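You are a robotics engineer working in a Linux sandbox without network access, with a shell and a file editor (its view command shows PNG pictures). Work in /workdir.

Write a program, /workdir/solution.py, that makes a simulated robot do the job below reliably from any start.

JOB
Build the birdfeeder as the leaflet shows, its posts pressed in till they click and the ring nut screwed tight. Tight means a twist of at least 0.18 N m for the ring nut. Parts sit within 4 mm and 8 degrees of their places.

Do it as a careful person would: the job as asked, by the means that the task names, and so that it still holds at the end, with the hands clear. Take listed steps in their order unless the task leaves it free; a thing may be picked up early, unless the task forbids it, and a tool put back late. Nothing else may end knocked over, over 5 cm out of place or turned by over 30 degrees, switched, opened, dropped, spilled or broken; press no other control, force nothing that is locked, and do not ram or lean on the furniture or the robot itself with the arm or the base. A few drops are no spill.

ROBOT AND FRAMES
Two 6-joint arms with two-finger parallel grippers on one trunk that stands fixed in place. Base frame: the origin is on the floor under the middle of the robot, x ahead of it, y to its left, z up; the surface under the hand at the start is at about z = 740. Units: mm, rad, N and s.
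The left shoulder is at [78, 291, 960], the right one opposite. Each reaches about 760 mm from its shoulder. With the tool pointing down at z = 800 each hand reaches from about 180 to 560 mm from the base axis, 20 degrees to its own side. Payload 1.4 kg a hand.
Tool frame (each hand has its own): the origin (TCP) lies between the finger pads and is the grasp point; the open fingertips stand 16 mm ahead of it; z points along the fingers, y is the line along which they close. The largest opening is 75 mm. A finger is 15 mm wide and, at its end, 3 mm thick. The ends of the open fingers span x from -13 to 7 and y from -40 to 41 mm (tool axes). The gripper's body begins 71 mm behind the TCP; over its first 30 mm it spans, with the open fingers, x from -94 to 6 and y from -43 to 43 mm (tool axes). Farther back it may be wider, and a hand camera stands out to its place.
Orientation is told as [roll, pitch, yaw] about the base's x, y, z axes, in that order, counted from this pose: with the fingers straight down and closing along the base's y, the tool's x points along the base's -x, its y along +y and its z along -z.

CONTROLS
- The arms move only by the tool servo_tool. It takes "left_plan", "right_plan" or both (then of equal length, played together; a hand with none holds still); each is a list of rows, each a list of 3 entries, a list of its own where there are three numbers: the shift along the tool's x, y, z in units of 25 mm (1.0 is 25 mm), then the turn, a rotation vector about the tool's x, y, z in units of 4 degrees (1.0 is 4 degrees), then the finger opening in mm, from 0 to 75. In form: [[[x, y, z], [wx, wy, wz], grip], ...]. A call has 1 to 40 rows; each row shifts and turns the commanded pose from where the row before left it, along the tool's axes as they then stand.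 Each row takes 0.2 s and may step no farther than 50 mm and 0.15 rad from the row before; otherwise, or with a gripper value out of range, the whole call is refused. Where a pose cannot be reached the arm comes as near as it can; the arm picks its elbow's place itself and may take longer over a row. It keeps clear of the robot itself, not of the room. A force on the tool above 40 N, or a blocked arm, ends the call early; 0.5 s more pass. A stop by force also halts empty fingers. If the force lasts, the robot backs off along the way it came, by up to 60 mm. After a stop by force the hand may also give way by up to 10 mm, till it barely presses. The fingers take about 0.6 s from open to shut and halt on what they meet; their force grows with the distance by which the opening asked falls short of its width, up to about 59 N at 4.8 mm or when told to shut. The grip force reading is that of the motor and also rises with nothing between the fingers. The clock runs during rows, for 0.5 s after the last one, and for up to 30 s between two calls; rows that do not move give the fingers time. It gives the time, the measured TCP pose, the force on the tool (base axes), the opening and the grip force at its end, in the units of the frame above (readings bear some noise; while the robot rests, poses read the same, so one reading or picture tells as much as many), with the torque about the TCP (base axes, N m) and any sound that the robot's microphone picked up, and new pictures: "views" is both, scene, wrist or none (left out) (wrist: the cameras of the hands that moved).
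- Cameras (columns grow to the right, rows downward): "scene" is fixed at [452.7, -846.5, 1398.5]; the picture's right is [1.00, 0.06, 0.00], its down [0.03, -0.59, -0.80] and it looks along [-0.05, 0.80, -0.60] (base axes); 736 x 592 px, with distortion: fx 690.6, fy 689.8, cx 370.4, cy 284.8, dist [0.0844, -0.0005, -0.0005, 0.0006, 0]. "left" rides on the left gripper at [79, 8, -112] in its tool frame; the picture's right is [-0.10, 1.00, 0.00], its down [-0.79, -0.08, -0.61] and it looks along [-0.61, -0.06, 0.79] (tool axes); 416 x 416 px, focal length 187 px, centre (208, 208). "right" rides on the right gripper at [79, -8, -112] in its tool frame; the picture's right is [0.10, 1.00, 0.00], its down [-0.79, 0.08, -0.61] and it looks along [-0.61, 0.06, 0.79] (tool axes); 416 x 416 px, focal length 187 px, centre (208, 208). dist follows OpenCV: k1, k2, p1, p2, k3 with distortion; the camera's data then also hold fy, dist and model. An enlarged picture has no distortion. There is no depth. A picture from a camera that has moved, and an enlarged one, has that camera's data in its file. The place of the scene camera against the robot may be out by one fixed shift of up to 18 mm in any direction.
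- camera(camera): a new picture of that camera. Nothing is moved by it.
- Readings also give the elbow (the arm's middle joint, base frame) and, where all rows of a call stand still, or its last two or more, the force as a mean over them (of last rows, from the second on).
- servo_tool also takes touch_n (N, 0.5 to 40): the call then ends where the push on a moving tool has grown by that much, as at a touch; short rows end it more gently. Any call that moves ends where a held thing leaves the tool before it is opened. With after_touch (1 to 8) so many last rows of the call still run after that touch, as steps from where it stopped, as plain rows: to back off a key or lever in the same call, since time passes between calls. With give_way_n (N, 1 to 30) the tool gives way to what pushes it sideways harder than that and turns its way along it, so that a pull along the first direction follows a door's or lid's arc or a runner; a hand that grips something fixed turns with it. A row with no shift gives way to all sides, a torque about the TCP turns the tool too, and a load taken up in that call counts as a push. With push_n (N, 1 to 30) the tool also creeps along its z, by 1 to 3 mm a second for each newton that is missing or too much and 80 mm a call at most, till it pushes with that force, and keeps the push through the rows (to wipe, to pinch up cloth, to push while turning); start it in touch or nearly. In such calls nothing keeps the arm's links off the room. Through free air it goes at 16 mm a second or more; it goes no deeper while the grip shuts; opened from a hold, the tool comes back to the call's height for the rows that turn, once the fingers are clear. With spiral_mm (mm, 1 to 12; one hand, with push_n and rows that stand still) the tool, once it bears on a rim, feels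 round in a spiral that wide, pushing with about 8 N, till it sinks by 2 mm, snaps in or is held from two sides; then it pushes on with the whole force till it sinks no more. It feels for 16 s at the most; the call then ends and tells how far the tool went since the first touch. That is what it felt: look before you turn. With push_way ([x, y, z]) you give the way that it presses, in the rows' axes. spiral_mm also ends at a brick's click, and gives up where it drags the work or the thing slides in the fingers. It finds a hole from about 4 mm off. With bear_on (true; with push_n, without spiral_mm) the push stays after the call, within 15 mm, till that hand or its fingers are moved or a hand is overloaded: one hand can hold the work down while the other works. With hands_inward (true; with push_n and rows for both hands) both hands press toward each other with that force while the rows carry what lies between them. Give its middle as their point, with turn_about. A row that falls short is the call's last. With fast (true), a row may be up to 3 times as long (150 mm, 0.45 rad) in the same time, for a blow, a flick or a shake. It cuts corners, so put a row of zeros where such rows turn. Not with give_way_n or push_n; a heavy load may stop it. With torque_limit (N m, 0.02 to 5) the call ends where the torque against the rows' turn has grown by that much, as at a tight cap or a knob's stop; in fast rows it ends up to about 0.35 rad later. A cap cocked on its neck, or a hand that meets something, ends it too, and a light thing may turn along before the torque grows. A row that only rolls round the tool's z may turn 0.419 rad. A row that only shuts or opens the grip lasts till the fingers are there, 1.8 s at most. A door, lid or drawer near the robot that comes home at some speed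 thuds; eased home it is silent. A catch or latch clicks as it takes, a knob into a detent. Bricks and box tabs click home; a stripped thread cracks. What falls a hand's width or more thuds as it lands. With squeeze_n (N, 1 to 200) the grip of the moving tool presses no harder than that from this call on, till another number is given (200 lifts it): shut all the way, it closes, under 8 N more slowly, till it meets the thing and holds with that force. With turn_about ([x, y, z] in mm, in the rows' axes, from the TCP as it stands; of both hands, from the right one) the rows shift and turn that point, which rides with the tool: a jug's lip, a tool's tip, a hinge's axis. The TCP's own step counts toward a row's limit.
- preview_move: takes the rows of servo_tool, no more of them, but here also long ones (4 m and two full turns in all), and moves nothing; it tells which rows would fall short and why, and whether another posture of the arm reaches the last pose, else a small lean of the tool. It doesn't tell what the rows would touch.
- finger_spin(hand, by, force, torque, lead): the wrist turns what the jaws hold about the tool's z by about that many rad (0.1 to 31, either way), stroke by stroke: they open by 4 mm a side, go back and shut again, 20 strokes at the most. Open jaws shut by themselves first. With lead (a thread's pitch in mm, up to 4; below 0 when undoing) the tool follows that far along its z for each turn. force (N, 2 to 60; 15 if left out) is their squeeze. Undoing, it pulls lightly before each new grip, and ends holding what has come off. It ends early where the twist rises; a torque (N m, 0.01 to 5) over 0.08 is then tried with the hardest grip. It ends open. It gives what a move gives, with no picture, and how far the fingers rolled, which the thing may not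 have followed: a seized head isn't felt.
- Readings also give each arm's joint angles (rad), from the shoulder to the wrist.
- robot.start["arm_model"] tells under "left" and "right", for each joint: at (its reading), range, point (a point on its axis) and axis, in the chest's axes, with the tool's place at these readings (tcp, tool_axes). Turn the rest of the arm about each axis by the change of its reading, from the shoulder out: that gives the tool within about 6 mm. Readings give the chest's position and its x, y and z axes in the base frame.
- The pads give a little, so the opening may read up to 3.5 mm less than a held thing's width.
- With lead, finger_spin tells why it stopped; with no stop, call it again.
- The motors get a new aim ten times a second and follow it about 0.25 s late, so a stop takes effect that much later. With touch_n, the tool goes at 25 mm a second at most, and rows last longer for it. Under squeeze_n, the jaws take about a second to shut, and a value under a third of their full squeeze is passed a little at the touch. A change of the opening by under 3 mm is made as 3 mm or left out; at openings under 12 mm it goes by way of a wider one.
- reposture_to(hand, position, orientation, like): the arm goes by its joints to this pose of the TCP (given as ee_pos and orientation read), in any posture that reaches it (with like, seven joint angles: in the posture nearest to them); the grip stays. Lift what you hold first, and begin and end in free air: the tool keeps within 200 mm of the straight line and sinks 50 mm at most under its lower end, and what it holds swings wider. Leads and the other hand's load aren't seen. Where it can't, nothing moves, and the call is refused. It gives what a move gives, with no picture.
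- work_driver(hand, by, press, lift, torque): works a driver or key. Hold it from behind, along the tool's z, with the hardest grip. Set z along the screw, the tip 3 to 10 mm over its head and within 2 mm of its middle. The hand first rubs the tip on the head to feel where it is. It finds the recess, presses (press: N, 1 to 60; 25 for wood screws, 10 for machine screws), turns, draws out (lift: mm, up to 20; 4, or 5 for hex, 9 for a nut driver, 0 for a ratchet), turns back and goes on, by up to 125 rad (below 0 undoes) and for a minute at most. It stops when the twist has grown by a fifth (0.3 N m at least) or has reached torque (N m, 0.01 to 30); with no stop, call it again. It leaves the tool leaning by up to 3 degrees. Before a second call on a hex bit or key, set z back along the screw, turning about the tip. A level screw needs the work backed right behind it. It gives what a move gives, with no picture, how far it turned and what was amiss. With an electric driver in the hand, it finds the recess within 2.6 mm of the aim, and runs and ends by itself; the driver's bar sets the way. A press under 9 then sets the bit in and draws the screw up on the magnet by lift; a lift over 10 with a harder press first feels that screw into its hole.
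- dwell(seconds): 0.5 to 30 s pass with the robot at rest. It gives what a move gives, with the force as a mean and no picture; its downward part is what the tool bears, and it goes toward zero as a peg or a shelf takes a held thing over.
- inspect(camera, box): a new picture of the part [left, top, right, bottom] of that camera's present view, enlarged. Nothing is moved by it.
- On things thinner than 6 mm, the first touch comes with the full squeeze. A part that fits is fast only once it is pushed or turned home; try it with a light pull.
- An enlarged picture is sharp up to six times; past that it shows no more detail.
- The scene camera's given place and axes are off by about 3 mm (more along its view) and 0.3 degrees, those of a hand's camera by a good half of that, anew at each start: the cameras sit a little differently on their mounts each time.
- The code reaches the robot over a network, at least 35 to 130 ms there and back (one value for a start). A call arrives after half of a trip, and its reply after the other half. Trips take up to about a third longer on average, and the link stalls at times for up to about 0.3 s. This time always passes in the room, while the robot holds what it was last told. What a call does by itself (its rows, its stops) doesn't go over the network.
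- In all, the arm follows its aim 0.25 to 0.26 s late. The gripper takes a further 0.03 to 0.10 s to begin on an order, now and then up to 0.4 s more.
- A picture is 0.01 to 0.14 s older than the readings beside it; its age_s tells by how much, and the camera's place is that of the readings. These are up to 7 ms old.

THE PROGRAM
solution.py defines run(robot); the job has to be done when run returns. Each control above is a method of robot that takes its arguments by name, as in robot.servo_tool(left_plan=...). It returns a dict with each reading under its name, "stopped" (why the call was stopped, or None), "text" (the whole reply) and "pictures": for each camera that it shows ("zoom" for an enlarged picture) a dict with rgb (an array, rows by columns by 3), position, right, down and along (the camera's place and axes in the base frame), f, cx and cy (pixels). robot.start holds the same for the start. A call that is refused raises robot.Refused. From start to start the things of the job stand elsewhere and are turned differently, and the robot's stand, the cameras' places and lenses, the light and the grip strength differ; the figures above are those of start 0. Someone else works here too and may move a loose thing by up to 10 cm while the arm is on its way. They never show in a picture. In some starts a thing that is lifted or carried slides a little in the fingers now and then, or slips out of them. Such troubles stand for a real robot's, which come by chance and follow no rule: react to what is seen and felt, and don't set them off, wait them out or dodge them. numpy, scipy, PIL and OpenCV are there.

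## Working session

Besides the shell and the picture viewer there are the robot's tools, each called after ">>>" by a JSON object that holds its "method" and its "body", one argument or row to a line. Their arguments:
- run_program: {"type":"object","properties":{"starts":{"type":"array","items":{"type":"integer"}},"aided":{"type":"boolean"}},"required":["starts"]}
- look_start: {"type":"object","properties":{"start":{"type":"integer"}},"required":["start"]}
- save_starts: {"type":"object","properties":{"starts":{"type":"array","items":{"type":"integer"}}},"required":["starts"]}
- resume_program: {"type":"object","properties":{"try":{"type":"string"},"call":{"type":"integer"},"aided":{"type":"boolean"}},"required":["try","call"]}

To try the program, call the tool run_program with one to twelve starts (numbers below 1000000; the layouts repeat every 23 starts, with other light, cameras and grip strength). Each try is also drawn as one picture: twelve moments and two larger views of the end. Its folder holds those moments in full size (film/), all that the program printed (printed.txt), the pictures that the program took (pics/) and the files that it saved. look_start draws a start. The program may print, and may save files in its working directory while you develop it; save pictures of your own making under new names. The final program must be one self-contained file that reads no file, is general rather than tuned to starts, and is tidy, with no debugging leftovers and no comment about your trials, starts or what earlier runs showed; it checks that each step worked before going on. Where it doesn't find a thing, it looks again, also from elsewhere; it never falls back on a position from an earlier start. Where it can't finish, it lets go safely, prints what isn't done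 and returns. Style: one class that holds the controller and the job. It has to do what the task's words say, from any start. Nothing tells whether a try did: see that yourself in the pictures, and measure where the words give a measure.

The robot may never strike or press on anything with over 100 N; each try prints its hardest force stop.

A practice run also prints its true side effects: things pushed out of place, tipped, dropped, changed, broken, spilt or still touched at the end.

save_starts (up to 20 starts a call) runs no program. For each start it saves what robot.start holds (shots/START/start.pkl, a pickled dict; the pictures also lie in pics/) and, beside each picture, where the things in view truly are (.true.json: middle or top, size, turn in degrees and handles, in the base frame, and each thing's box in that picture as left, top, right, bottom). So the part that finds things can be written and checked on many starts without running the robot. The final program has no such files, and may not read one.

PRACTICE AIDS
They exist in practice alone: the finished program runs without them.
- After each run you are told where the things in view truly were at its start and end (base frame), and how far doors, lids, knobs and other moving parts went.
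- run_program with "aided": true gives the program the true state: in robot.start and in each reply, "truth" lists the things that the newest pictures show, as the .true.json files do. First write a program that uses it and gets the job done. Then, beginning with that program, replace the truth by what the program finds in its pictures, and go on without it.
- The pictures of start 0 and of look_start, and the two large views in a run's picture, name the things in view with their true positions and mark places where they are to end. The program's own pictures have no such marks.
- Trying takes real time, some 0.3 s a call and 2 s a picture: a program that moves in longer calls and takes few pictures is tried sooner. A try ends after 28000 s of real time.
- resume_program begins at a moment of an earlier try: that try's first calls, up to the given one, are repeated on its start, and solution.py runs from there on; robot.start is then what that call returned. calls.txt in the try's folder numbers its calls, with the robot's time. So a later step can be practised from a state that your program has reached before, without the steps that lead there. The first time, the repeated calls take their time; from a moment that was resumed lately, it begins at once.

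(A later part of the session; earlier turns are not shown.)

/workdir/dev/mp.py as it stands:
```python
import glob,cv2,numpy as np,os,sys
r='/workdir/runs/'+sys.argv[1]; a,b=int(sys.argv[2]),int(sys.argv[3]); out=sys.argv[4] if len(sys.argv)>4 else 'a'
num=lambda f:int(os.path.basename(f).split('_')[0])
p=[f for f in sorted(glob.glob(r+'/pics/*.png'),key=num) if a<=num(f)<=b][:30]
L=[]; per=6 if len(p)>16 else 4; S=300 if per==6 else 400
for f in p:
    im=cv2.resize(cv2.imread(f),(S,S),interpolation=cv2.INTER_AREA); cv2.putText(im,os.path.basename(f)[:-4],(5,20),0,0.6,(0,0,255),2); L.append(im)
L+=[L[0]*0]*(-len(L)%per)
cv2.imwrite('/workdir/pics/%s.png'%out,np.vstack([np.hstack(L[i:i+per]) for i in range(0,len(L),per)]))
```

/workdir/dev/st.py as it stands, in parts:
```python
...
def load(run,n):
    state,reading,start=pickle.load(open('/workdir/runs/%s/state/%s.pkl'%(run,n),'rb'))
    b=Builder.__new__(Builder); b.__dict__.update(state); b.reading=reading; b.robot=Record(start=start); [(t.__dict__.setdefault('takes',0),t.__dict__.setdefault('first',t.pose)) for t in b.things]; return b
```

View /workdir/pics/a.png

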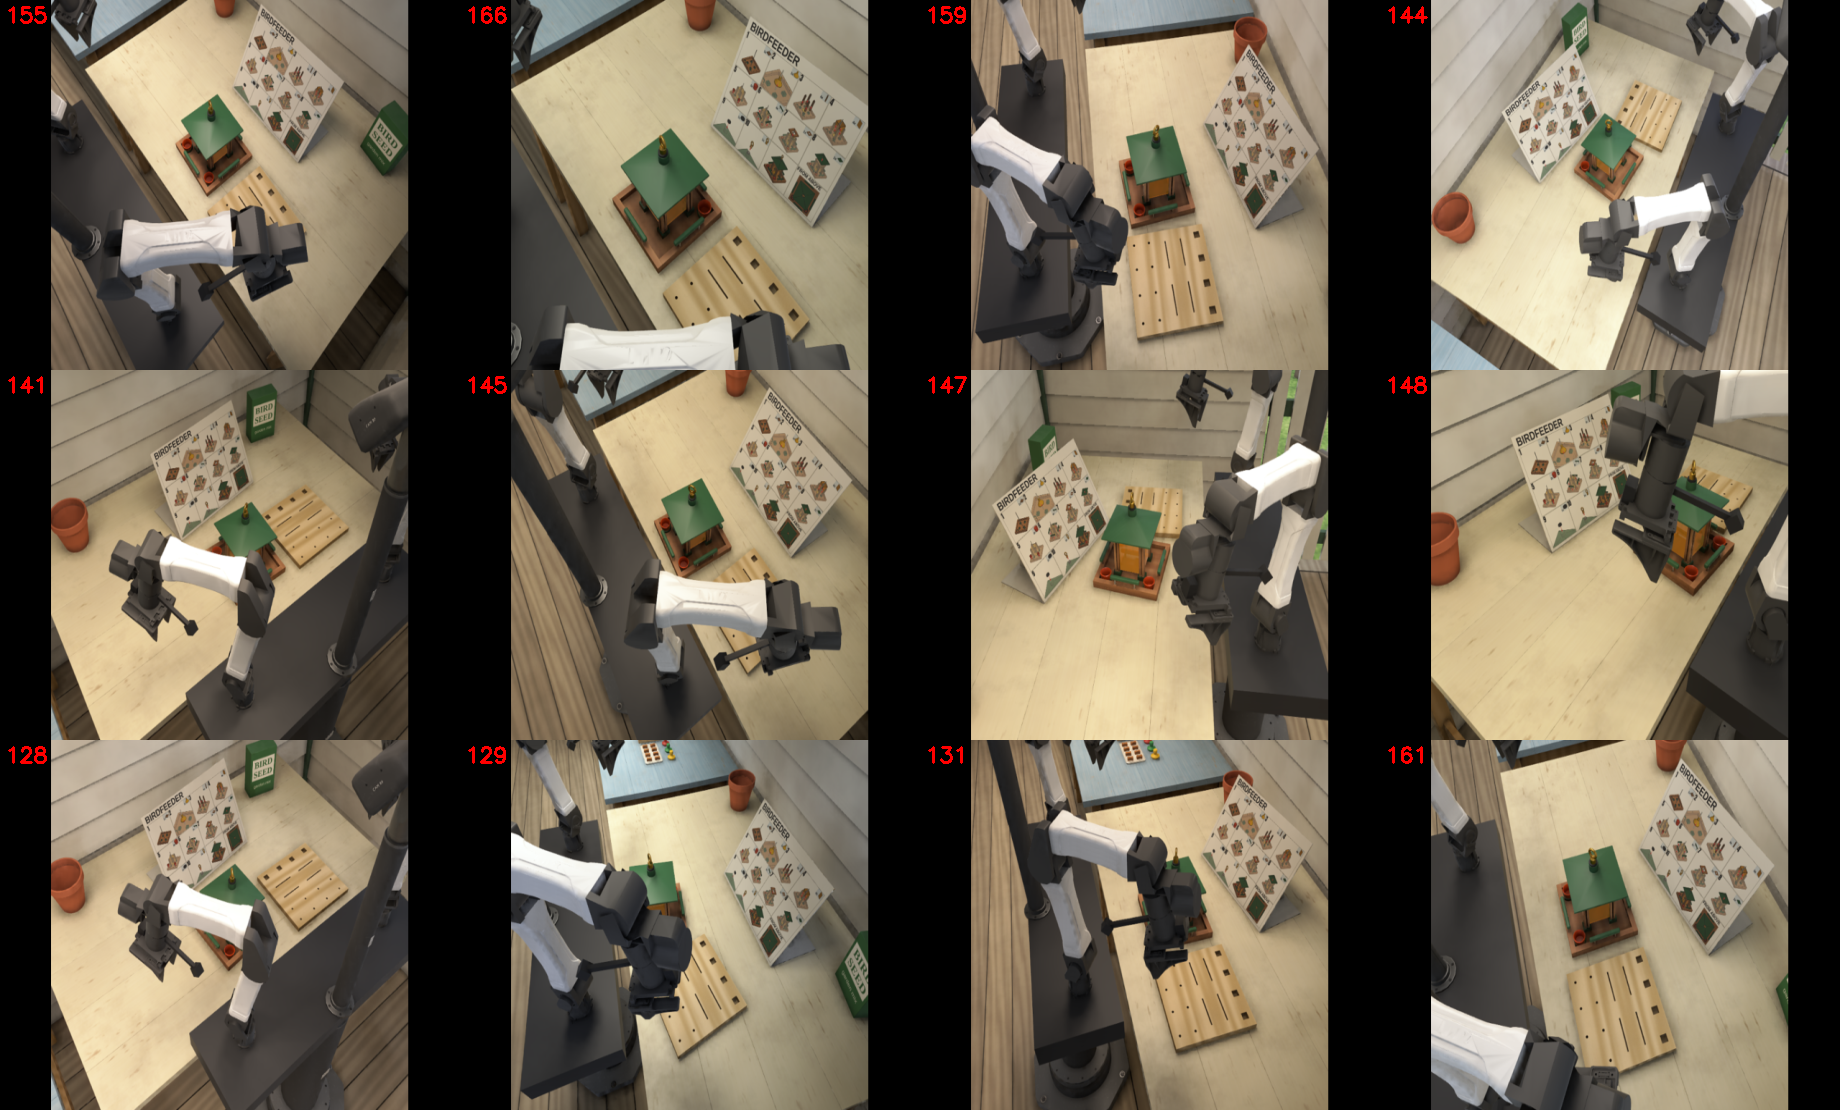

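View /workdir/pics/b.png

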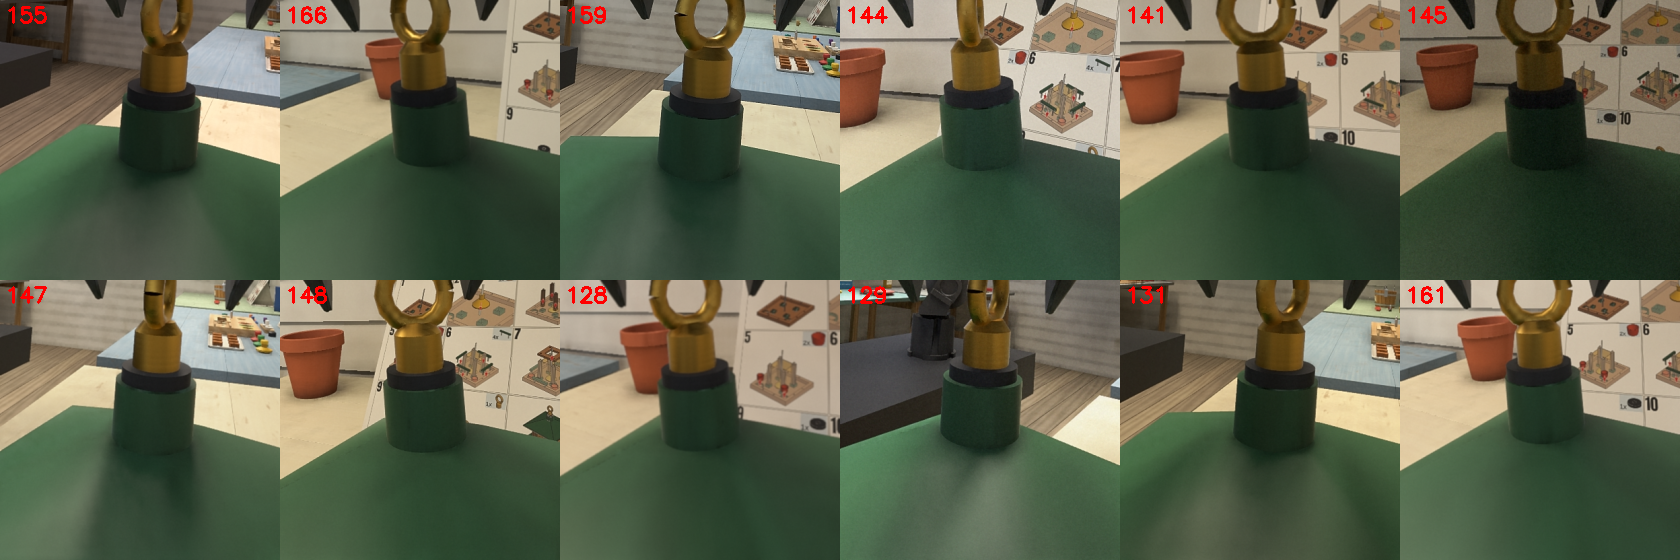

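View /workdir/runs/081_start147/film.png

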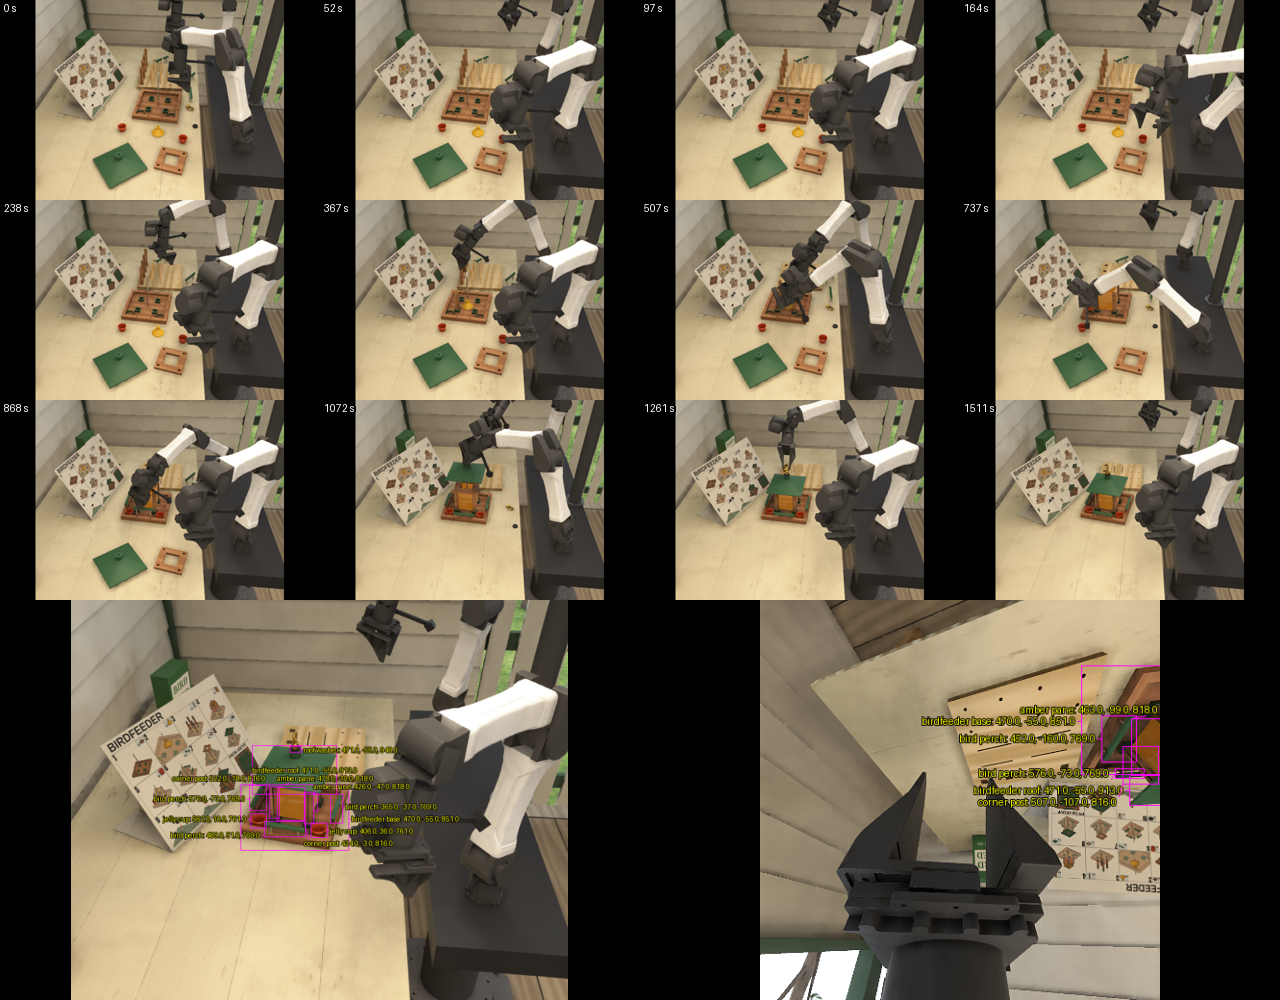

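>>> {"method": "run_program", "body": {
  "starts": [162,163,165,169,149,150,153,156,134,135,137,178]
}}

```text
start 162: the program ran to its end; ended at 1424 s after 978 calls; force stops 0; side effects: none; picture: runs/082_start162/film.png
truly, at the start (base frame, mm): birdfeeder base middle [513.0, 71.0, 851.0], turned -102.0 degrees; seed cone middle [531.0, 294.0, 761.0], turned -78.0 degrees; amber pane middle [523.0, -183.0, 798.0], turned -90.0 degrees; bird perch middle [415.0, -94.0, 761.0], turned -174.0 degrees; amber pane middle [523.0, -307.0, 798.0], turned -90.0 degrees; bird perch middle [513.0, -497.0, 761.0], turned 49.0 degrees; amber pane middle [471.0, -183.0, 798.0], turned -90.0 degrees; bird perch middle [651.0, -195.0, 761.0], turned 116.0 degrees; amber pane middle [471.0, -307.0, 798.0], turned -90.0 degrees; bird perch middle [315.0, -86.0, 761.0], turned -103.0 degrees; jelly cup middle [318.0, 60.0, 753.0], turned 82.0 degrees; jelly cup middle [390.0, 266.0, 753.0], turned 48.0 degrees; top frame middle [362.0, 489.0, 746.0], turned -22.0 degrees; birdfeeder roof middle [603.0, 452.0, 773.0], turned 88.0 degrees; roof washer middle [329.0, 297.0, 742.0], turned 50.0 degrees; corner post middle [580.0, -140.0, 812.0], turned -90.0 degrees
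truly, at the end (base frame, mm): birdfeeder base middle [487.0, 67.0, 851.0], turned -116.0 degrees; amber pane middle [468.0, 26.0, 818.0], turned -26.0 degrees; bird perch middle [533.0, 164.0, 769.0], turned 154.0 degrees; amber pane middle [446.0, 86.0, 818.0], turned 65.0 degrees; bird perch middle [442.0, -30.0, 769.0], turned -26.0 degrees; amber pane middle [506.0, 108.0, 818.0], turned -26.0 degrees; bird perch middle [391.0, 112.0, 769.0], turned -116.0 degrees; amber pane middle [528.0, 47.0, 818.0], turned -116.0 degrees; bird perch middle [584.0, 21.0, 769.0], turned -116.0 degrees; jelly cup middle [382.0, 29.0, 761.0], turned -168.0 degrees; jelly cup middle [449.0, 172.0, 761.0], turned -71.0 degrees; birdfeeder roof middle [488.0, 66.0, 913.0], turned 63.0 degrees; roof washer middle [488.0, 67.0, 948.0], turned 99.0 degrees; corner post middle [427.0, 46.0, 816.0], turned -26.0 degrees; corner post middle [466.0, 127.0, 816.0], turned -116.0 degrees; corner post middle [547.0, 88.0, 816.0], turned -25.0 degrees
The birdfeeder is built.

start 163: the program ran to its end; ended at 1550 s after 1027 calls; force stops 0; side effects: none; picture: runs/082_start163/film.png
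truly, at the start (base frame, mm): birdfeeder base middle [464.0, 138.0, 851.0], turned 79.0 degrees; seed cone middle [528.0, 373.0, 761.0], turned -154.0 degrees; amber pane middle [473.0, -83.0, 798.0], turned -90.0 degrees; bird perch middle [262.0, -297.0, 761.0], turned 49.0 degrees; amber pane middle [473.0, -207.0, 798.0], turned -90.0 degrees; bird perch middle [665.0, -298.0, 761.0], turned 84.0 degrees; amber pane middle [421.0, -83.0, 798.0], turned -90.0 degrees; bird perch middle [261.0, -111.0, 761.0], turned -34.0 degrees; amber pane middle [421.0, -207.0, 798.0], turned -90.0 degrees; bird perch middle [268.0, 27.0, 761.0], turned 42.0 degrees; jelly cup middle [233.0, 116.0, 753.0], turned 2.0 degrees; jelly cup middle [408.0, 349.0, 753.0], turned -97.0 degrees; top frame middle [293.0, 463.0, 746.0], turned 171.0 degrees; birdfeeder roof middle [526.0, 541.0, 773.0], turned -102.0 degrees; roof washer middle [263.0, 173.0, 742.0], turned -168.0 degrees; corner post middle [530.0, -40.0, 812.0], turned -90.0 degrees
truly, at the end (base frame, mm): birdfeeder base middle [471.0, 134.0, 851.0], turned 77.0 degrees; amber pane middle [427.0, 144.0, 818.0], turned -103.0 degrees; amber pane middle [460.0, 90.0, 818.0], turned 167.0 degrees; bird perch middle [496.0, 238.0, 769.0], turned -13.0 degrees; amber pane middle [482.0, 177.0, 818.0], turned -13.0 degrees; bird perch middle [366.0, 158.0, 769.0], turned -103.0 degrees; amber pane middle [515.0, 124.0, 818.0], turned -103.0 degrees; bird perch middle [447.0, 30.0, 769.0], turned 167.0 degrees; jelly cup middle [531.0, 39.0, 761.0], turned -86.0 degrees; birdfeeder roof middle [472.0, 134.0, 913.0], turned 166.0 degrees; roof washer middle [472.0, 134.0, 948.0], turned -137.0 degrees; corner post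 middle [525.0, 167.0, 816.0], turned 167.0 degrees; corner post middle [437.0, 188.0, 816.0], turned -103.0 degrees; corner post middle [417.0, 100.0, 816.0], turned -13.0 degrees; corner post middle [505.0, 80.0, 816.0], turned -12.0 degrees; ring nut middle [471.0, 134.0, 973.0], turned -40.0 degrees
Setback: the base was not where it had been.
Setback: the base was not where it had been.
Setback: the perch was not gripped well.
Setback: the perch was not gripped well.
The birdfeeder is built.

start 165: the program ran to its end; ended at 1501 s after 1017 calls; force stops 1, the hardest at 70 N; side effects: none; picture: runs/082_start165/film.png
truly, at the start (base frame, mm): birdfeeder base middle [453.0, 140.0, 851.0], turned -83.0 degrees; seed cone middle [557.0, 351.0, 761.0], turned -43.0 degrees; amber pane middle [423.0, -83.0, 798.0], turned -90.0 degrees; bird perch middle [211.0, -45.0, 761.0], turned -50.0 degrees; amber pane middle [423.0, -207.0, 798.0], turned -90.0 degrees; bird perch middle [207.0, -197.0, 761.0], turned 93.0 degrees; amber pane middle [371.0, -83.0, 798.0], turned -90.0 degrees; bird perch middle [259.0, 170.0, 761.0], turned -116.0 degrees; amber pane middle [371.0, -207.0, 798.0], turned -90.0 degrees; bird perch middle [335.0, -327.0, 761.0], turned -20.0 degrees; jelly cup middle [187.0, 223.0, 753.0], turned -131.0 degrees; jelly cup middle [233.0, 65.0, 753.0], turned -65.0 degrees; top frame middle [332.0, 550.0, 746.0], turned -47.0 degrees; birdfeeder roof middle [571.0, 543.0, 773.0], turned -156.0 degrees; roof washer middle [358.0, 323.0, 742.0], turned 63.0 degrees; corner post middle [480.0, -40.0, 812.0], turned -90.0 degrees
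truly, at the end (base frame, mm): birdfeeder base middle [461.0, 143.0, 851.0], turned -87.0 degrees; amber pane middle [459.0, 187.0, 818.0], turned 3.0 degrees; bird perch middle [456.0, 249.0, 769.0], turned 3.0 degrees; amber pane middle [416.0, 141.0, 818.0], turned -87.0 degrees; bird perch middle [355.0, 138.0, 769.0], turned 93.0 degrees; bird perch middle [467.0, 36.0, 769.0], turned 3.0 degrees; jelly cup middle [378.0, 218.0, 761.0], turned -82.0 degrees; jelly cup middle [386.0, 59.0, 761.0], turned -122.0 degrees; birdfeeder roof middle [462.0, 143.0, 913.0], turned -178.0 degrees; roof washer middle [462.0, 142.0, 948.0], turned -40.0 degrees; corner post middle [504.0, 190.0, 816.0], turned -177.0 degrees; corner post middle [414.0, 185.0, 816.0], turned -177.0 degrees; corner post middle [419.0, 96.0, 816.0], turned -87.0 degrees; corner post middle [509.0, 100.0, 816.0], turned 3.0 degrees; ring nut middle [462.0, 142.0, 973.0], turned -40.0 degrees; parts holder middle [375.0, -145.0, 749.0], turned -90.0 degrees
The birdfeeder is built.

start 169: the program ran to its end; ended at 985 s after 597 calls; force stops 0; side effects: none; picture: runs/082_start169/film.png
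truly, at the start (base frame, mm): birdfeeder base middle [450.0, 31.0, 851.0], turned -98.0 degrees; seed cone middle [521.0, 257.0, 761.0], turned 84.0 degrees; amber pane middle [515.0, -195.0, 798.0], turned -92.0 degrees; bird perch middle [273.0, -85.0, 761.0], turned 61.0 degrees; amber pane middle [510.0, -319.0, 798.0], turned -92.0 degrees; bird perch middle [278.0, -211.0, 761.0], turned 86.0 degrees; amber pane middle [463.0, -193.0, 798.0], turned -92.0 degrees; bird perch middle [263.0, 55.0, 761.0], turned 66.0 degrees; amber pane middle [458.0, -317.0, 798.0], turned -92.0 degrees; bird perch middle [329.0, -374.0, 761.0], turned 101.0 degrees; jelly cup middle [271.0, 173.0, 753.0], turned 8.0 degrees; jelly cup middle [358.0, 204.0, 753.0], turned -118.0 degrees; top frame middle [304.0, 397.0, 746.0], turned -9.0 degrees; birdfeeder roof middle [505.0, 429.0, 773.0], turned -154.0 degrees; roof washer middle [384.0, 271.0, 742.0], turned 107.0 degrees; corner post middle [574.0, -154.0, 812.0], turned -92.0 degrees
truly, at the end (base frame, mm): birdfeeder base middle [454.0, 20.0, 851.0], turned -99.0 degrees; amber pane middle [447.0, -25.0, 818.0], turned 171.0 degrees; amber pane middle [410.0, 28.0, 818.0], turned 81.0 degrees; bird perch middle [278.0, -211.0, 761.0], turned 86.0 degrees; amber pane middle [461.0, 64.0, 818.0], turned 171.0 degrees; bird perch middle [252.0, 188.0, 761.0], turned 2.0 degrees; amber pane middle [499.0, 13.0, 818.0], turned -99.0 degrees; bird perch middle [329.0, -374.0, 761.0], turned 101.0 degrees; jelly cup middle [364.0, -45.0, 761.0], turned 149.0 degrees; jelly cup middle [389.0, 111.0, 761.0], turned 172.0 degrees; top frame middle [304.0, 397.0, 746.0], turned -9.0 degrees; birdfeeder roof middle [505.0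, 429.0, 773.0], turned -154.0 degrees; roof washer middle [384.0, 271.0, 742.0], turned 107.0 degrees; corner post middle [403.0, -17.0, 816.0], turned -10.0 degrees; corner post middle [417.0, 71.0, 816.0], turned -99.0 degrees; corner post middle [506.0, 57.0, 816.0], turned -8.0 degrees
Setback: the base was not where it had been.
Setback: the base was not where it had been.
Setback: the perch has swung in the hand.
Setback: the perch has swung in the hand.
Setback: the left hand is held back.
Setback: the left hand is held back.
Setback: the left hand is held back.
Setback: the left hand is held back.
Setback: the left hand is held back.
Setback: the left hand is held back.
Not done: 4 of the parts "perch" not put in; 1 of the parts "frame" not put in; 1 of the parts "roof" not put in; 1 of the parts "washer" not put in; 1 of the parts "nut" not put in; the ring nut is not screwed tight.

start 149: the program ran to its end; ended at 1459 s after 997 calls; force stops 0; side effects: none; picture: runs/082_start149/film.png
truly, at the start (base frame, mm): birdfeeder base middle [415.0, 9.0, 851.0], turned -89.0 degrees; seed cone middle [369.0, 177.0, 761.0], turned -167.0 degrees; amber pane middle [428.0, -225.0, 798.0], turned -89.0 degrees; bird perch middle [263.0, -76.0, 761.0], turned 101.0 degrees; amber pane middle [430.0, -349.0, 798.0], turned -89.0 degrees; bird perch middle [544.0, -250.0, 761.0], turned 92.0 degrees; amber pane middle [376.0, -226.0, 798.0], turned -89.0 degrees; bird perch middle [415.0, -504.0, 761.0], turned -79.0 degrees; amber pane middle [378.0, -350.0, 798.0], turned -89.0 degrees; bird perch middle [221.0, -413.0, 761.0], turned 36.0 degrees; jelly cup middle [281.0, 177.0, 753.0], turned 175.0 degrees; jelly cup middle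 [590.0, 200.0, 753.0], turned 13.0 degrees; top frame middle [298.0, 367.0, 746.0], turned -61.0 degrees; birdfeeder roof middle [533.0, 365.0, 773.0], turned -109.0 degrees; roof washer middle [221.0, 159.0, 742.0], turned -169.0 degrees; corner post middle [484.0, -181.0, 812.0], turned -89.0 degrees
truly, at the end (base frame, mm): birdfeeder base middle [416.0, 17.0, 851.0], turned -94.0 degrees; seed cone middle [417.0, 17.0, 769.0], turned 140.0 degrees; bird perch middle [523.0, 10.0, 769.0], turned 87.0 degrees; amber pane middle [419.0, 62.0, 818.0], turned -4.0 degrees; bird perch middle [423.0, 124.0, 769.0], turned -3.0 degrees; jelly cup middle [332.0, -56.0, 761.0], turned 156.0 degrees; jelly cup middle [342.0, 102.0, 761.0], turned -6.0 degrees; top frame middle [416.0, 17.0, 880.0], turned -4.0 degrees; birdfeeder roof middle [416.0, 17.0, 913.0], turned 174.0 degrees; roof washer middle [416.0, 17.0, 948.0], turned 21.0 degrees; corner post middle [374.0, 65.0, 816.0], turned -4.0 degrees; corner post middle [464.0, 59.0, 816.0], turned -94.0 degrees; ring nut middle [416.0, 18.0, 973.0], turned 148.0 degrees; parts holder middle [381.0, -288.0, 749.0], turned -89.0 degrees
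Setback: the cone was not where it had been.
The birdfeeder is built.

start 150: the program ran to its end; ended at 1498 s after 1010 calls; force stops 0; side effects: none; picture: runs/082_start150/film.png
truly, at the start (base frame, mm): birdfeeder base middle [440.0, -37.0, 851.0], turned -88.0 degrees; seed cone middle [606.0, 152.0, 761.0], turned -121.0 degrees; amber pane middle [463.0, -279.0, 798.0], turned -92.0 degrees; bird perch middle [357.0, -267.0, 765.0], turned -92.0 degrees; amber pane middle [458.0, -403.0, 798.0], turned -92.0 degrees; bird perch middle [659.0, -441.0, 761.0], turned -143.0 degrees; amber pane middle [411.0, -277.0, 798.0], turned -92.0 degrees; bird perch middle [230.0, -202.0, 761.0], turned 91.0 degrees; amber pane middle [406.0, -401.0, 798.0], turned -92.0 degrees; bird perch middle [373.0, -562.0, 761.0], turned -23.0 degrees; jelly cup middle [602.0, 35.0, 753.0], turned 63.0 degrees; jelly cup middle [499.0, 166.0, 753.0], turned 129.0 degrees; top frame middle [326.0, 238.0, 746.0], turned 41.0 degrees; birdfeeder roof middle [567.0, 331.0, 773.0], turned -81.0 degrees; roof washer middle [314.0, 453.0, 742.0], turned 149.0 degrees; corner post middle [521.0, -238.0, 812.0], turned -92.0 degrees
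truly, at the end (base frame, mm): birdfeeder base middle [433.0, -39.0, 851.0], turned -92.0 degrees; amber pane middle [431.0, -84.0, 818.0], turned 178.0 degrees; bird perch middle [436.0, 68.0, 769.0], turned 178.0 degrees; bird perch middle [326.0, -36.0, 769.0], turned -92.0 degrees; bird perch middle [429.0, -146.0, 769.0], turned -2.0 degrees; amber pane middle [434.0, 6.0, 818.0], turned -2.0 degrees; bird perch middle [540.0, -42.0, 769.0], turned 88.0 degrees; jelly cup middle [357.0, 43.0, 761.0], turned 94.0 degrees; jelly cup middle [352.0, -115.0, 761.0], turned 151.0 degrees; top frame middle [433.0, -39.0, 880.0], turned -93.0 degrees; birdfeeder roof middle [432.0, -39.0, 913.0], turned -92.0 degrees; roof washer middle [433.0, -39.0, 948.0], turned 12.0 degrees; corner post middle [386.0, -82.0, 816.0], turned -92.0 degrees; corner post middle [479.0, 5.0, 816.0], turned -92.0 degrees; corner post middle [476.0, -85.0, 816.0], turned -92.0 degrees; corner post middle [389.0, 8.0, 816.0], turned -2.0 degrees
Setback: the nut did not come up with the hand.
The birdfeeder is built.

start 153: the program ran to its end; ended at 1639 s after 1216 calls; force stops 0; side effects: none; picture: runs/082_start153/film.png
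truly, at the start (base frame, mm): birdfeeder base middle [485.0, 150.0, 851.0], turned -90.0 degrees; seed cone middle [662.0, 229.0, 761.0], turned -149.0 degrees; amber pane middle [523.0, -83.0, 798.0], turned -90.0 degrees; bird perch middle [672.0, -244.0, 761.0], turned -140.0 degrees; amber pane middle [523.0, -207.0, 798.0], turned -90.0 degrees; bird perch middle [542.0, -371.0, 761.0], turned -104.0 degrees; amber pane middle [471.0, -83.0, 798.0], turned -90.0 degrees; bird perch middle [314.0, 180.0, 761.0], turned 125.0 degrees; amber pane middle [471.0, -207.0, 798.0], turned -90.0 degrees; bird perch middle [309.0, -44.0, 761.0], turned -59.0 degrees; jelly cup middle [529.0, 326.0, 753.0], turned 84.0 degrees; jelly cup middle [310.0, 324.0, 753.0], turned -17.0 degrees; top frame middle [360.0, 537.0, 746.0], turned -73.0 degrees; birdfeeder roof middle [583.0, 558.0, 773.0], turned 123.0 degrees; roof washer middle [315.0, 270.0, 742.0], turned 3.0 degrees; corner post middle [580.0, -40.0, 812.0], turned -90.0 degrees
truly, at the end (base frame, mm): birdfeeder base middle [485.0, 150.0, 851.0], turned -92.0 degrees; seed cone middle [485.0, 150.0, 769.0], turned -107.0 degrees; amber pane middle [487.0, 195.0, 818.0], turned -2.0 degrees; bird perch middle [489.0, 257.0, 769.0], turned 179.0 degrees; amber pane middle [440.0, 151.0, 818.0], turned -92.0 degrees; bird perch middle [378.0, 154.0, 769.0], turned -92.0 degrees; amber pane middle [530.0, 149.0, 818.0], turned -92.0 degrees; bird perch middle [482.0, 43.0, 769.0], turned 178.0 degrees; amber pane middle [483.0, 105.0, 818.0], turned 178.0 degrees; bird perch middle [592.0, 146.0, 769.0], turned -92.0 degrees; jelly cup middle [408.0, 231.0, 761.0], turned 97.0 degrees; jelly cup middle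 [403.0, 73.0, 761.0], turned -33.0 degrees; birdfeeder roof middle [486.0, 150.0, 913.0], turned 88.0 degrees; roof washer middle [485.0, 151.0, 948.0], turned -45.0 degrees; corner post middle [529.0, 103.0, 816.0], turned 1.0 degrees; corner post middle [531.0, 193.0, 816.0], turned 178.0 degrees
Setback: the post does not go in.
The birdfeeder is built.

start 156: the program ran to its end; ended at 1654 s after 1173 calls; force stops 0; side effects: none; picture: runs/082_start156/film.png
truly, at the start (base frame, mm): birdfeeder base middle [517.0, 70.0, 851.0], turned -178.0 degrees; seed cone middle [513.0, 254.0, 761.0], turned -97.0 degrees; amber pane middle [500.0, -190.0, 798.0], turned -95.0 degrees; bird perch middle [396.0, -172.0, 765.0], turned -95.0 degrees; amber pane middle [489.0, -314.0, 798.0], turned -95.0 degrees; bird perch middle [623.0, -166.0, 761.0], turned 86.0 degrees; amber pane middle [449.0, -185.0, 798.0], turned -95.0 degrees; bird perch middle [342.0, 35.0, 761.0], turned 124.0 degrees; amber pane middle [437.0, -309.0, 798.0], turned -95.0 degrees; bird perch middle [270.0, -345.0, 761.0], turned -88.0 degrees; jelly cup middle [644.0, 275.0, 753.0], turned -39.0 degrees; jelly cup middle [379.0, 249.0, 753.0], turned 53.0 degrees; top frame middle [304.0, 467.0, 746.0], turned 126.0 degrees; birdfeeder roof middle [503.0, 393.0, 773.0], turned 88.0 degrees; roof washer middle [266.0, 76.0, 742.0], turned -143.0 degrees; corner post middle [561.0, -153.0, 812.0], turned -95.0 degrees
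truly, at the end (base frame, mm): birdfeeder base middle [491.0, 128.0, 851.0], turned 177.0 degrees; seed cone middle [491.0, 127.0, 769.0], turned -114.0 degrees; amber pane middle [493.0, 173.0, 818.0], turned -3.0 degrees; bird perch middle [496.0, 235.0, 769.0], turned -3.0 degrees; amber pane middle [489.0, 83.0, 818.0], turned 177.0 degrees; bird perch middle [384.0, 132.0, 769.0], turned 88.0 degrees; bird perch middle [598.0, 123.0, 769.0], turned 88.0 degrees; amber pane middle [446.0, 130.0, 818.0], turned -93.0 degrees; jelly cup middle [415.0, 210.0, 761.0], turned -85.0 degrees; jelly cup middle [573.0, 203.0, 761.0], turned 49.0 degrees; top frame middle [491.0, 128.0, 880.0], turned 88.0 degrees; birdfeeder roof middle [491.0, 128.0, 913.0], turned 87.0 degrees; roof washer middle [491.0, 128.0, 948.0], turned -54.0 degrees; corner post middle [538.0, 171.0, 816.0], turned 177.0 degrees; corner post middle [444.0, 85.0, 816.0], turned -92.0 degrees; corner post middle [448.0, 175.0, 816.0], turned -93.0 degrees
Setback: the cup does not sit well.
Setback: the cup does not sit well.
Setback: the left arm was stopped on its way.
Setback: the roof does not sit well.
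Setback: the roof did not come up with the hand.
The birdfeeder is built.

start 134: the program ran to its end; ended at 1403 s after 963 calls; force stops 0; side effects: none; picture: runs/082_start134/film.png
truly, at the start (base frame, mm): birdfeeder base middle [435.0, 0.0, 851.0], turned -90.0 degrees; seed cone middle [511.0, 164.0, 761.0], turned 0.0 degrees; amber pane middle [473.0, -233.0, 798.0], turned -90.0 degrees; bird perch middle [255.0, -106.0, 761.0], turned -140.0 degrees; amber pane middle [473.0, -357.0, 798.0], turned -90.0 degrees; bird perch middle [661.0, -364.0, 761.0], turned -12.0 degrees; amber pane middle [421.0, -233.0, 798.0], turned -90.0 degrees; bird perch middle [613.0, -282.0, 761.0], turned 135.0 degrees; amber pane middle [421.0, -357.0, 798.0], turned -90.0 degrees; bird perch middle [572.0, -511.0, 761.0], turned -165.0 degrees; jelly cup middle [363.0, 167.0, 753.0], turned -31.0 degrees; jelly cup middle [279.0, 1.0, 753.0], turned -97.0 degrees; top frame middle [320.0, 369.0, 746.0], turned -15.0 degrees; birdfeeder roof middle [528.0, 339.0, 773.0], turned -118.0 degrees; roof washer middle [246.0, 56.0, 742.0], turned 175.0 degrees; corner post middle [530.0, -190.0, 812.0], turned -90.0 degrees
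truly, at the end (base frame, mm): birdfeeder base middle [436.0, 1.0, 851.0], turned -91.0 degrees; seed cone middle [436.0, 1.0, 769.0], turned -27.0 degrees; amber pane middle [391.0, 2.0, 818.0], turned -91.0 degrees; bird perch middle [438.0, 108.0, 769.0], turned 179.0 degrees; amber pane middle [435.0, -43.0, 818.0], turned -1.0 degrees; bird perch middle [328.0, 2.0, 769.0], turned 89.0 degrees; amber pane middle [481.0, 0.0, 818.0], turned -91.0 degrees; bird perch middle [434.0, -106.0, 769.0], turned 180.0 degrees; amber pane middle [436.0, 47.0, 818.0], turned -1.0 degrees; bird perch middle [542.0, 0.0, 770.0], turned -91.0 degrees; jelly cup middle [357.0, 80.0, 761.0], turned 14.0 degrees; jelly cup middle [355.0, -76.0, 761.0], turned -129.0 degrees; birdfeeder roof middle [436.0, 1.0, 913.0], turned 177.0 degrees; roof washer middle [435.0, 1.0, 948.0], turned 143.0 degrees; corner post middle [390.0, -43.0, 816.0], turned -91.0 degrees; corner post middle [480.0, -44.0, 816.0], turned -1.0 degrees
The birdfeeder is built.

start 135: the program ran to its end; ended at 1489 s after 981 calls; force stops 0; side effects: none; picture: runs/082_start135/film.png
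truly, at the start (base frame, mm): birdfeeder base middle [428.0, 15.0, 851.0], turned -90.0 degrees; seed cone middle [532.0, 182.0, 761.0], turned 175.0 degrees; amber pane middle [468.0, -225.0, 798.0], turned -90.0 degrees; bird perch middle [250.0, -331.0, 761.0], turned 68.0 degrees; amber pane middle [468.0, -349.0, 798.0], turned -90.0 degrees; bird perch middle [598.0, -277.0, 761.0], turned -76.0 degrees; amber pane middle [416.0, -225.0, 798.0], turned -90.0 degrees; bird perch middle [312.0, -357.0, 765.0], turned -89.0 degrees; amber pane middle [416.0, -349.0, 798.0], turned -90.0 degrees; bird perch middle [418.0, -516.0, 761.0], turned -175.0 degrees; jelly cup middle [313.0, 224.0, 753.0], turned 88.0 degrees; jelly cup middle [258.0, 152.0, 753.0], turned 43.0 degrees; top frame middle [305.0, 442.0, 746.0], turned 1.0 degrees; birdfeeder roof middle [553.0, 409.0, 773.0], turned -42.0 degrees; roof washer middle [376.0, 293.0, 742.0], turned -18.0 degrees; corner post middle [525.0, -181.0, 812.0], turned -90.0 degrees
truly, at the end (base frame, mm): birdfeeder base middle [430.0, 18.0, 851.0], turned -94.0 degrees; seed cone middle [429.0, 18.0, 769.0], turned 146.0 degrees; amber pane middle [385.0, 20.0, 818.0], turned -94.0 degrees; amber pane middle [427.0, -27.0, 818.0], turned -4.0 degrees; bird perch middle [324.0, 24.0, 769.0], turned 86.0 degrees; bird perch middle [437.0, 125.0, 769.0], turned -4.0 degrees; amber pane middle [433.0, 63.0, 818.0], turned -4.0 degrees; bird perch middle [537.0, 10.0, 769.0], turned -93.0 degrees; jelly cup middle [345.0, -55.0, 761.0], turned 54.0 degrees; jelly cup middle [505.0, -67.0, 761.0], turned 79.0 degrees; birdfeeder roof middle [430.0, 17.0, 913.0], turned -95.0 degrees; roof washer middle [430.0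, 17.0, 948.0], turned 6.0 degrees; corner post middle [382.0, -24.0, 816.0], turned -93.0 degrees; corner post middle [472.0, -30.0, 816.0], turned -94.0 degrees; corner post middle [478.0, 60.0, 816.0], turned -94.0 degrees; corner post middle [388.0, 66.0, 816.0], turned -4.0 degrees
Setback: the perch has swung in the hand.
The birdfeeder is built.

start 137: the program ran to its end; ended at 1397 s after 963 calls; force stops 0; side effects: none; picture: runs/082_start137/film.png
truly, at the start (base frame, mm): birdfeeder base middle [506.0, 143.0, 851.0], turned 91.0 degrees; seed cone middle [301.0, 299.0, 761.0], turned 76.0 degrees; amber pane middle [473.0, -83.0, 798.0], turned -90.0 degrees; bird perch middle [244.0, -199.0, 761.0], turned 45.0 degrees; amber pane middle [473.0, -207.0, 798.0], turned -90.0 degrees; bird perch middle [363.0, -357.0, 746.0], turned -16.0 degrees; amber pane middle [421.0, -83.0, 798.0], turned -90.0 degrees; bird perch middle [294.0, -30.0, 761.0], turned -134.0 degrees; amber pane middle [421.0, -207.0, 798.0], turned -90.0 degrees; bird perch middle [477.0, -374.0, 761.0], turned -146.0 degrees; jelly cup middle [564.0, 395.0, 753.0], turned -159.0 degrees; jelly cup middle [277.0, 64.0, 753.0], turned -108.0 degrees; top frame middle [398.0, 572.0, 746.0], turned 31.0 degrees; birdfeeder roof middle [609.0, 538.0, 773.0], turned 3.0 degrees; roof washer middle [578.0, 317.0, 742.0], turned 106.0 degrees; corner post middle [530.0, -40.0, 812.0], turned -90.0 degrees
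truly, at the end (base frame, mm): birdfeeder base middle [472.0, 148.0, 851.0], turned 87.0 degrees; amber pane middle [474.0, 193.0, 818.0], turned -3.0 degrees; bird perch middle [365.0, 153.0, 769.0], turned 87.0 degrees; amber pane middle [427.0, 150.0, 818.0], turned -93.0 degrees; bird perch middle [477.0, 255.0, 769.0], turned -3.0 degrees; amber pane middle [517.0, 146.0, 818.0], turned -93.0 degrees; bird perch middle [579.0, 143.0, 769.0], turned -93.0 degrees; amber pane middle [470.0, 103.0, 818.0], turned 177.0 degrees; bird perch middle [466.0, 42.0, 769.0], turned 177.0 degrees; jelly cup middle [548.0, 66.0, 761.0], turned 130.0 degrees; birdfeeder roof middle [473.0, 149.0, 913.0], turned -3.0 degrees; roof washer middle [472.0, 149.0, 948.0], turned 89.0 degrees; corner post middle [515.0, 101.0, 816.0], turned -2.0 degrees; corner post middle [519.0, 191.0, 816.0], turned 178.0 degrees; corner post middle [425.0, 106.0, 816.0], turned -93.0 degrees; corner post middle [429.0, 195.0, 816.0], turned -93.0 degrees
The birdfeeder is built.

start 178: the program ran to its end; ended at 1457 s after 942 calls; force stops 0; side effects: none; picture: runs/082_start178/film.png
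truly, at the start (base frame, mm): birdfeeder base middle [481.0, 0.0, 851.0], turned -90.0 degrees; seed cone middle [508.0, 186.0, 761.0], turned -112.0 degrees; amber pane middle [490.0, -238.0, 798.0], turned -94.0 degrees; bird perch middle [385.0, -222.0, 765.0], turned -94.0 degrees; amber pane middle [481.0, -362.0, 798.0], turned -94.0 degrees; bird perch middle [610.0, -252.0, 761.0], turned -93.0 degrees; amber pane middle [439.0, -234.0, 798.0], turned -94.0 degrees; bird perch middle [305.0, 75.0, 761.0], turned 126.0 degrees; amber pane middle [429.0, -358.0, 798.0], turned -94.0 degrees; bird perch middle [729.0, -374.0, 761.0], turned -108.0 degrees; jelly cup middle [649.0, 86.0, 753.0], turned 87.0 degrees; jelly cup middle [355.0, 163.0, 753.0], turned -149.0 degrees; top frame middle [367.0, 428.0, 746.0], turned 106.0 degrees; birdfeeder roof middle [578.0, 358.0, 773.0], turned 64.0 degrees; roof washer middle [289.0, 166.0, 742.0], turned 125.0 degrees; corner post middle [551.0, -200.0, 812.0], turned -94.0 degrees
truly, at the end (base frame, mm): birdfeeder base middle [476.0, 1.0, 851.0], turned -92.0 degrees; seed cone middle [477.0, 1.0, 769.0], turned -131.0 degrees; amber pane middle [431.0, 2.0, 818.0], turned -92.0 degrees; bird perch middle [584.0, -3.0, 769.0], turned -92.0 degrees; amber pane middle [474.0, -44.0, 818.0], turned -2.0 degrees; bird perch middle [481.0, 108.0, 769.0], turned 178.0 degrees; amber pane middle [521.0, 0.0, 818.0], turned -92.0 degrees; bird perch middle [472.0, -106.0, 769.0], turned -2.0 degrees; amber pane middle [478.0, 46.0, 818.0], turned -2.0 degrees; bird perch middle [370.0, 6.0, 769.0], turned -92.0 degrees; jelly cup middle [400.0, 82.0, 761.0], turned 99.0 degrees; jelly cup middle [394.0, -74.0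, 761.0], turned -167.0 degrees; birdfeeder roof middle [476.0, 0.0, 913.0], turned -2.0 degrees; roof washer middle [476.0, 0.0, 948.0], turned 169.0 degrees; corner post middle [430.0, -42.0, 816.0], turned -92.0 degrees; corner post middle [520.0, -46.0, 816.0], turned -2.0 degrees
The birdfeeder is built.
```

```bash
cd /workdir; cat > dev/pc.py <<'E'
import glob,json,os,sys
r='/workdir/runs/'+sys.argv[1]; lo,hi=float(sys.argv[2]),float(sys.argv[3])
calls=[l.split() for l in open(r+'/calls.txt') if l.split()[0].isdigit()]
pc=[c for c in calls if c[3] in('inspect','camera')]
fs=sorted((f for f in glob.glob(r+'/pics/*.png') if not f.split('/')[-1].startswith('000')),key=lambda f:int(f.split('/')[-1].split('_')[0]))
P={c[0]:f for c,f in zip(pc[-len(fs):],fs)}
print(' '.join('[%s %s]'%(P[c[0]].split('/')[-1].split('_')[0],','.join(str(round(x)) for x in json.load(open(P[c[0]][:-3]+'json'))['position'])) if c[0] in P else c[0]+':'+c[1]+' '.join(c[4:]) for c in calls if lo<float(c[1])<hi))
E
python3 dev/pc.py 082_start169 770 990; awk 'NF>4' runs/082_start165/calls.txt | head; cat runs/082_start165/printed.txt
```

```text
507:773.2 [557 230,-132,849] 509:777.9 [559 480,-291,885] [560 230,-131,849] [561 480,-291,885] 513:782.4 [563 229,-130,827] [564 481,-291,885] 516:783.8 [566 228,-129,822] [567 481,-291,885] 519:785.7 [569 228,-130,821] [570 481,-291,885] 522:787.2 523:788.2 524:789.2 525:790.7 [575 229,-130,846] 527:800.0 528:806.0 [579 244,76,975] 530:807.2 531:808.1 [582 243,82,949] 533:809.1 534:809.9 535:811.0 536:812.0 537:813.4 538:814.4 539:821.4 [590 530,40,980] 541:827.1 [592 268,-21,1078] 543:831.8 544:834.5 545:839.2 [596 339,60,980] 547:844.6 [599 244,-47,1134] 549:849.1 550:850.6 551:852.4 [603 328,59,982] 553:858.2 [605 343,-192,892] [606 328,59,982] [607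 343,-192,892] 557:868.6 [609 141,35,1068] 559:874.1 560:875.5 561:876.8 [613 326,60,982] 563:882.5 [615 342,-192,890] [616 326,60,981] [617 342,-192,890] 567:892.7 [620 141,35,1071] 569:904.8 570:906.1 571:913.5 572:915.0 573:919.2 [626 383,-330,1114] 575:921.9 576:928.6 577:930.0 578:932.2 579:935.2 [632 268,-30,1077] 581:950.2 582:957.2 583:958.6 584:960.1 585:966.0 586:967.4 587:968.5 588:969.9 589:971.3 590:972.6 591:974.0 592:975.4 593:977.0 594:978.1 595:979.1 596:981.3 597:984.6
The birdfeeder is built.
```

View /workdir/runs/082_start169/film.png

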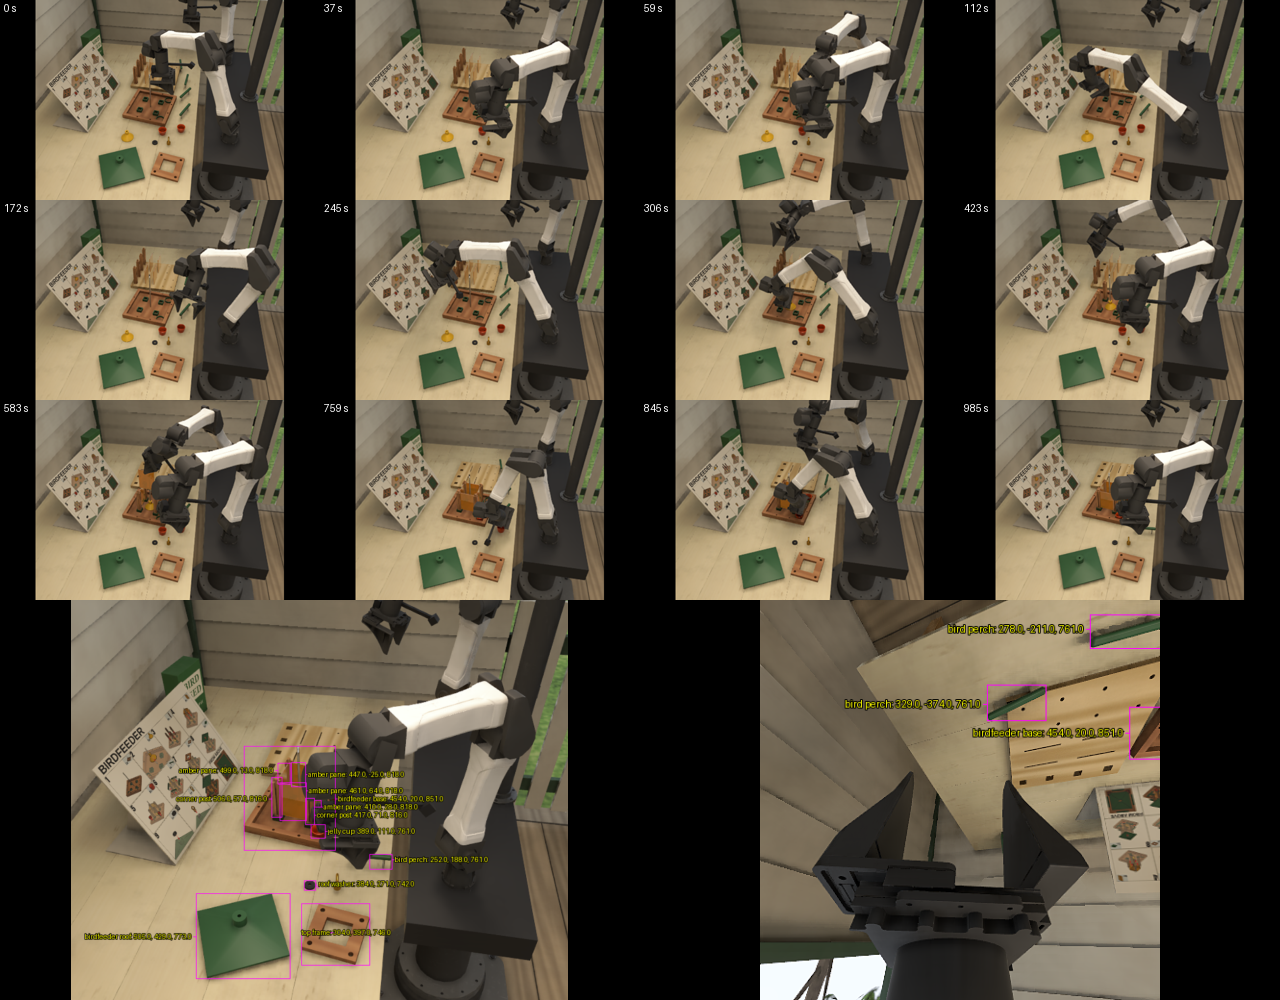

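```bash
cd /workdir && python3 dev/mp.py 082_start169 579 632; sed -n 1,190p src/f_job.py | sed -n '/def watch/,/def plan/p'
```

```text
    def watch(self, plan, gazes):
        """Brings the other hand to the first of the poses from which it can make out the base."""
        eye = self.other(plan.arm)
        for tool in self.random.permutation(gazes[:20])[:3] if self.failures else gazes[:12:4]:
            try:
                self.travel(eye, tool)
                plan.eye = inv(self.base_seen(eye, plan.mouth)) @ self.lens(eye).camera
                return
            except RuntimeError:
                continue
        if len(gazes) and self.failures < 3:
```

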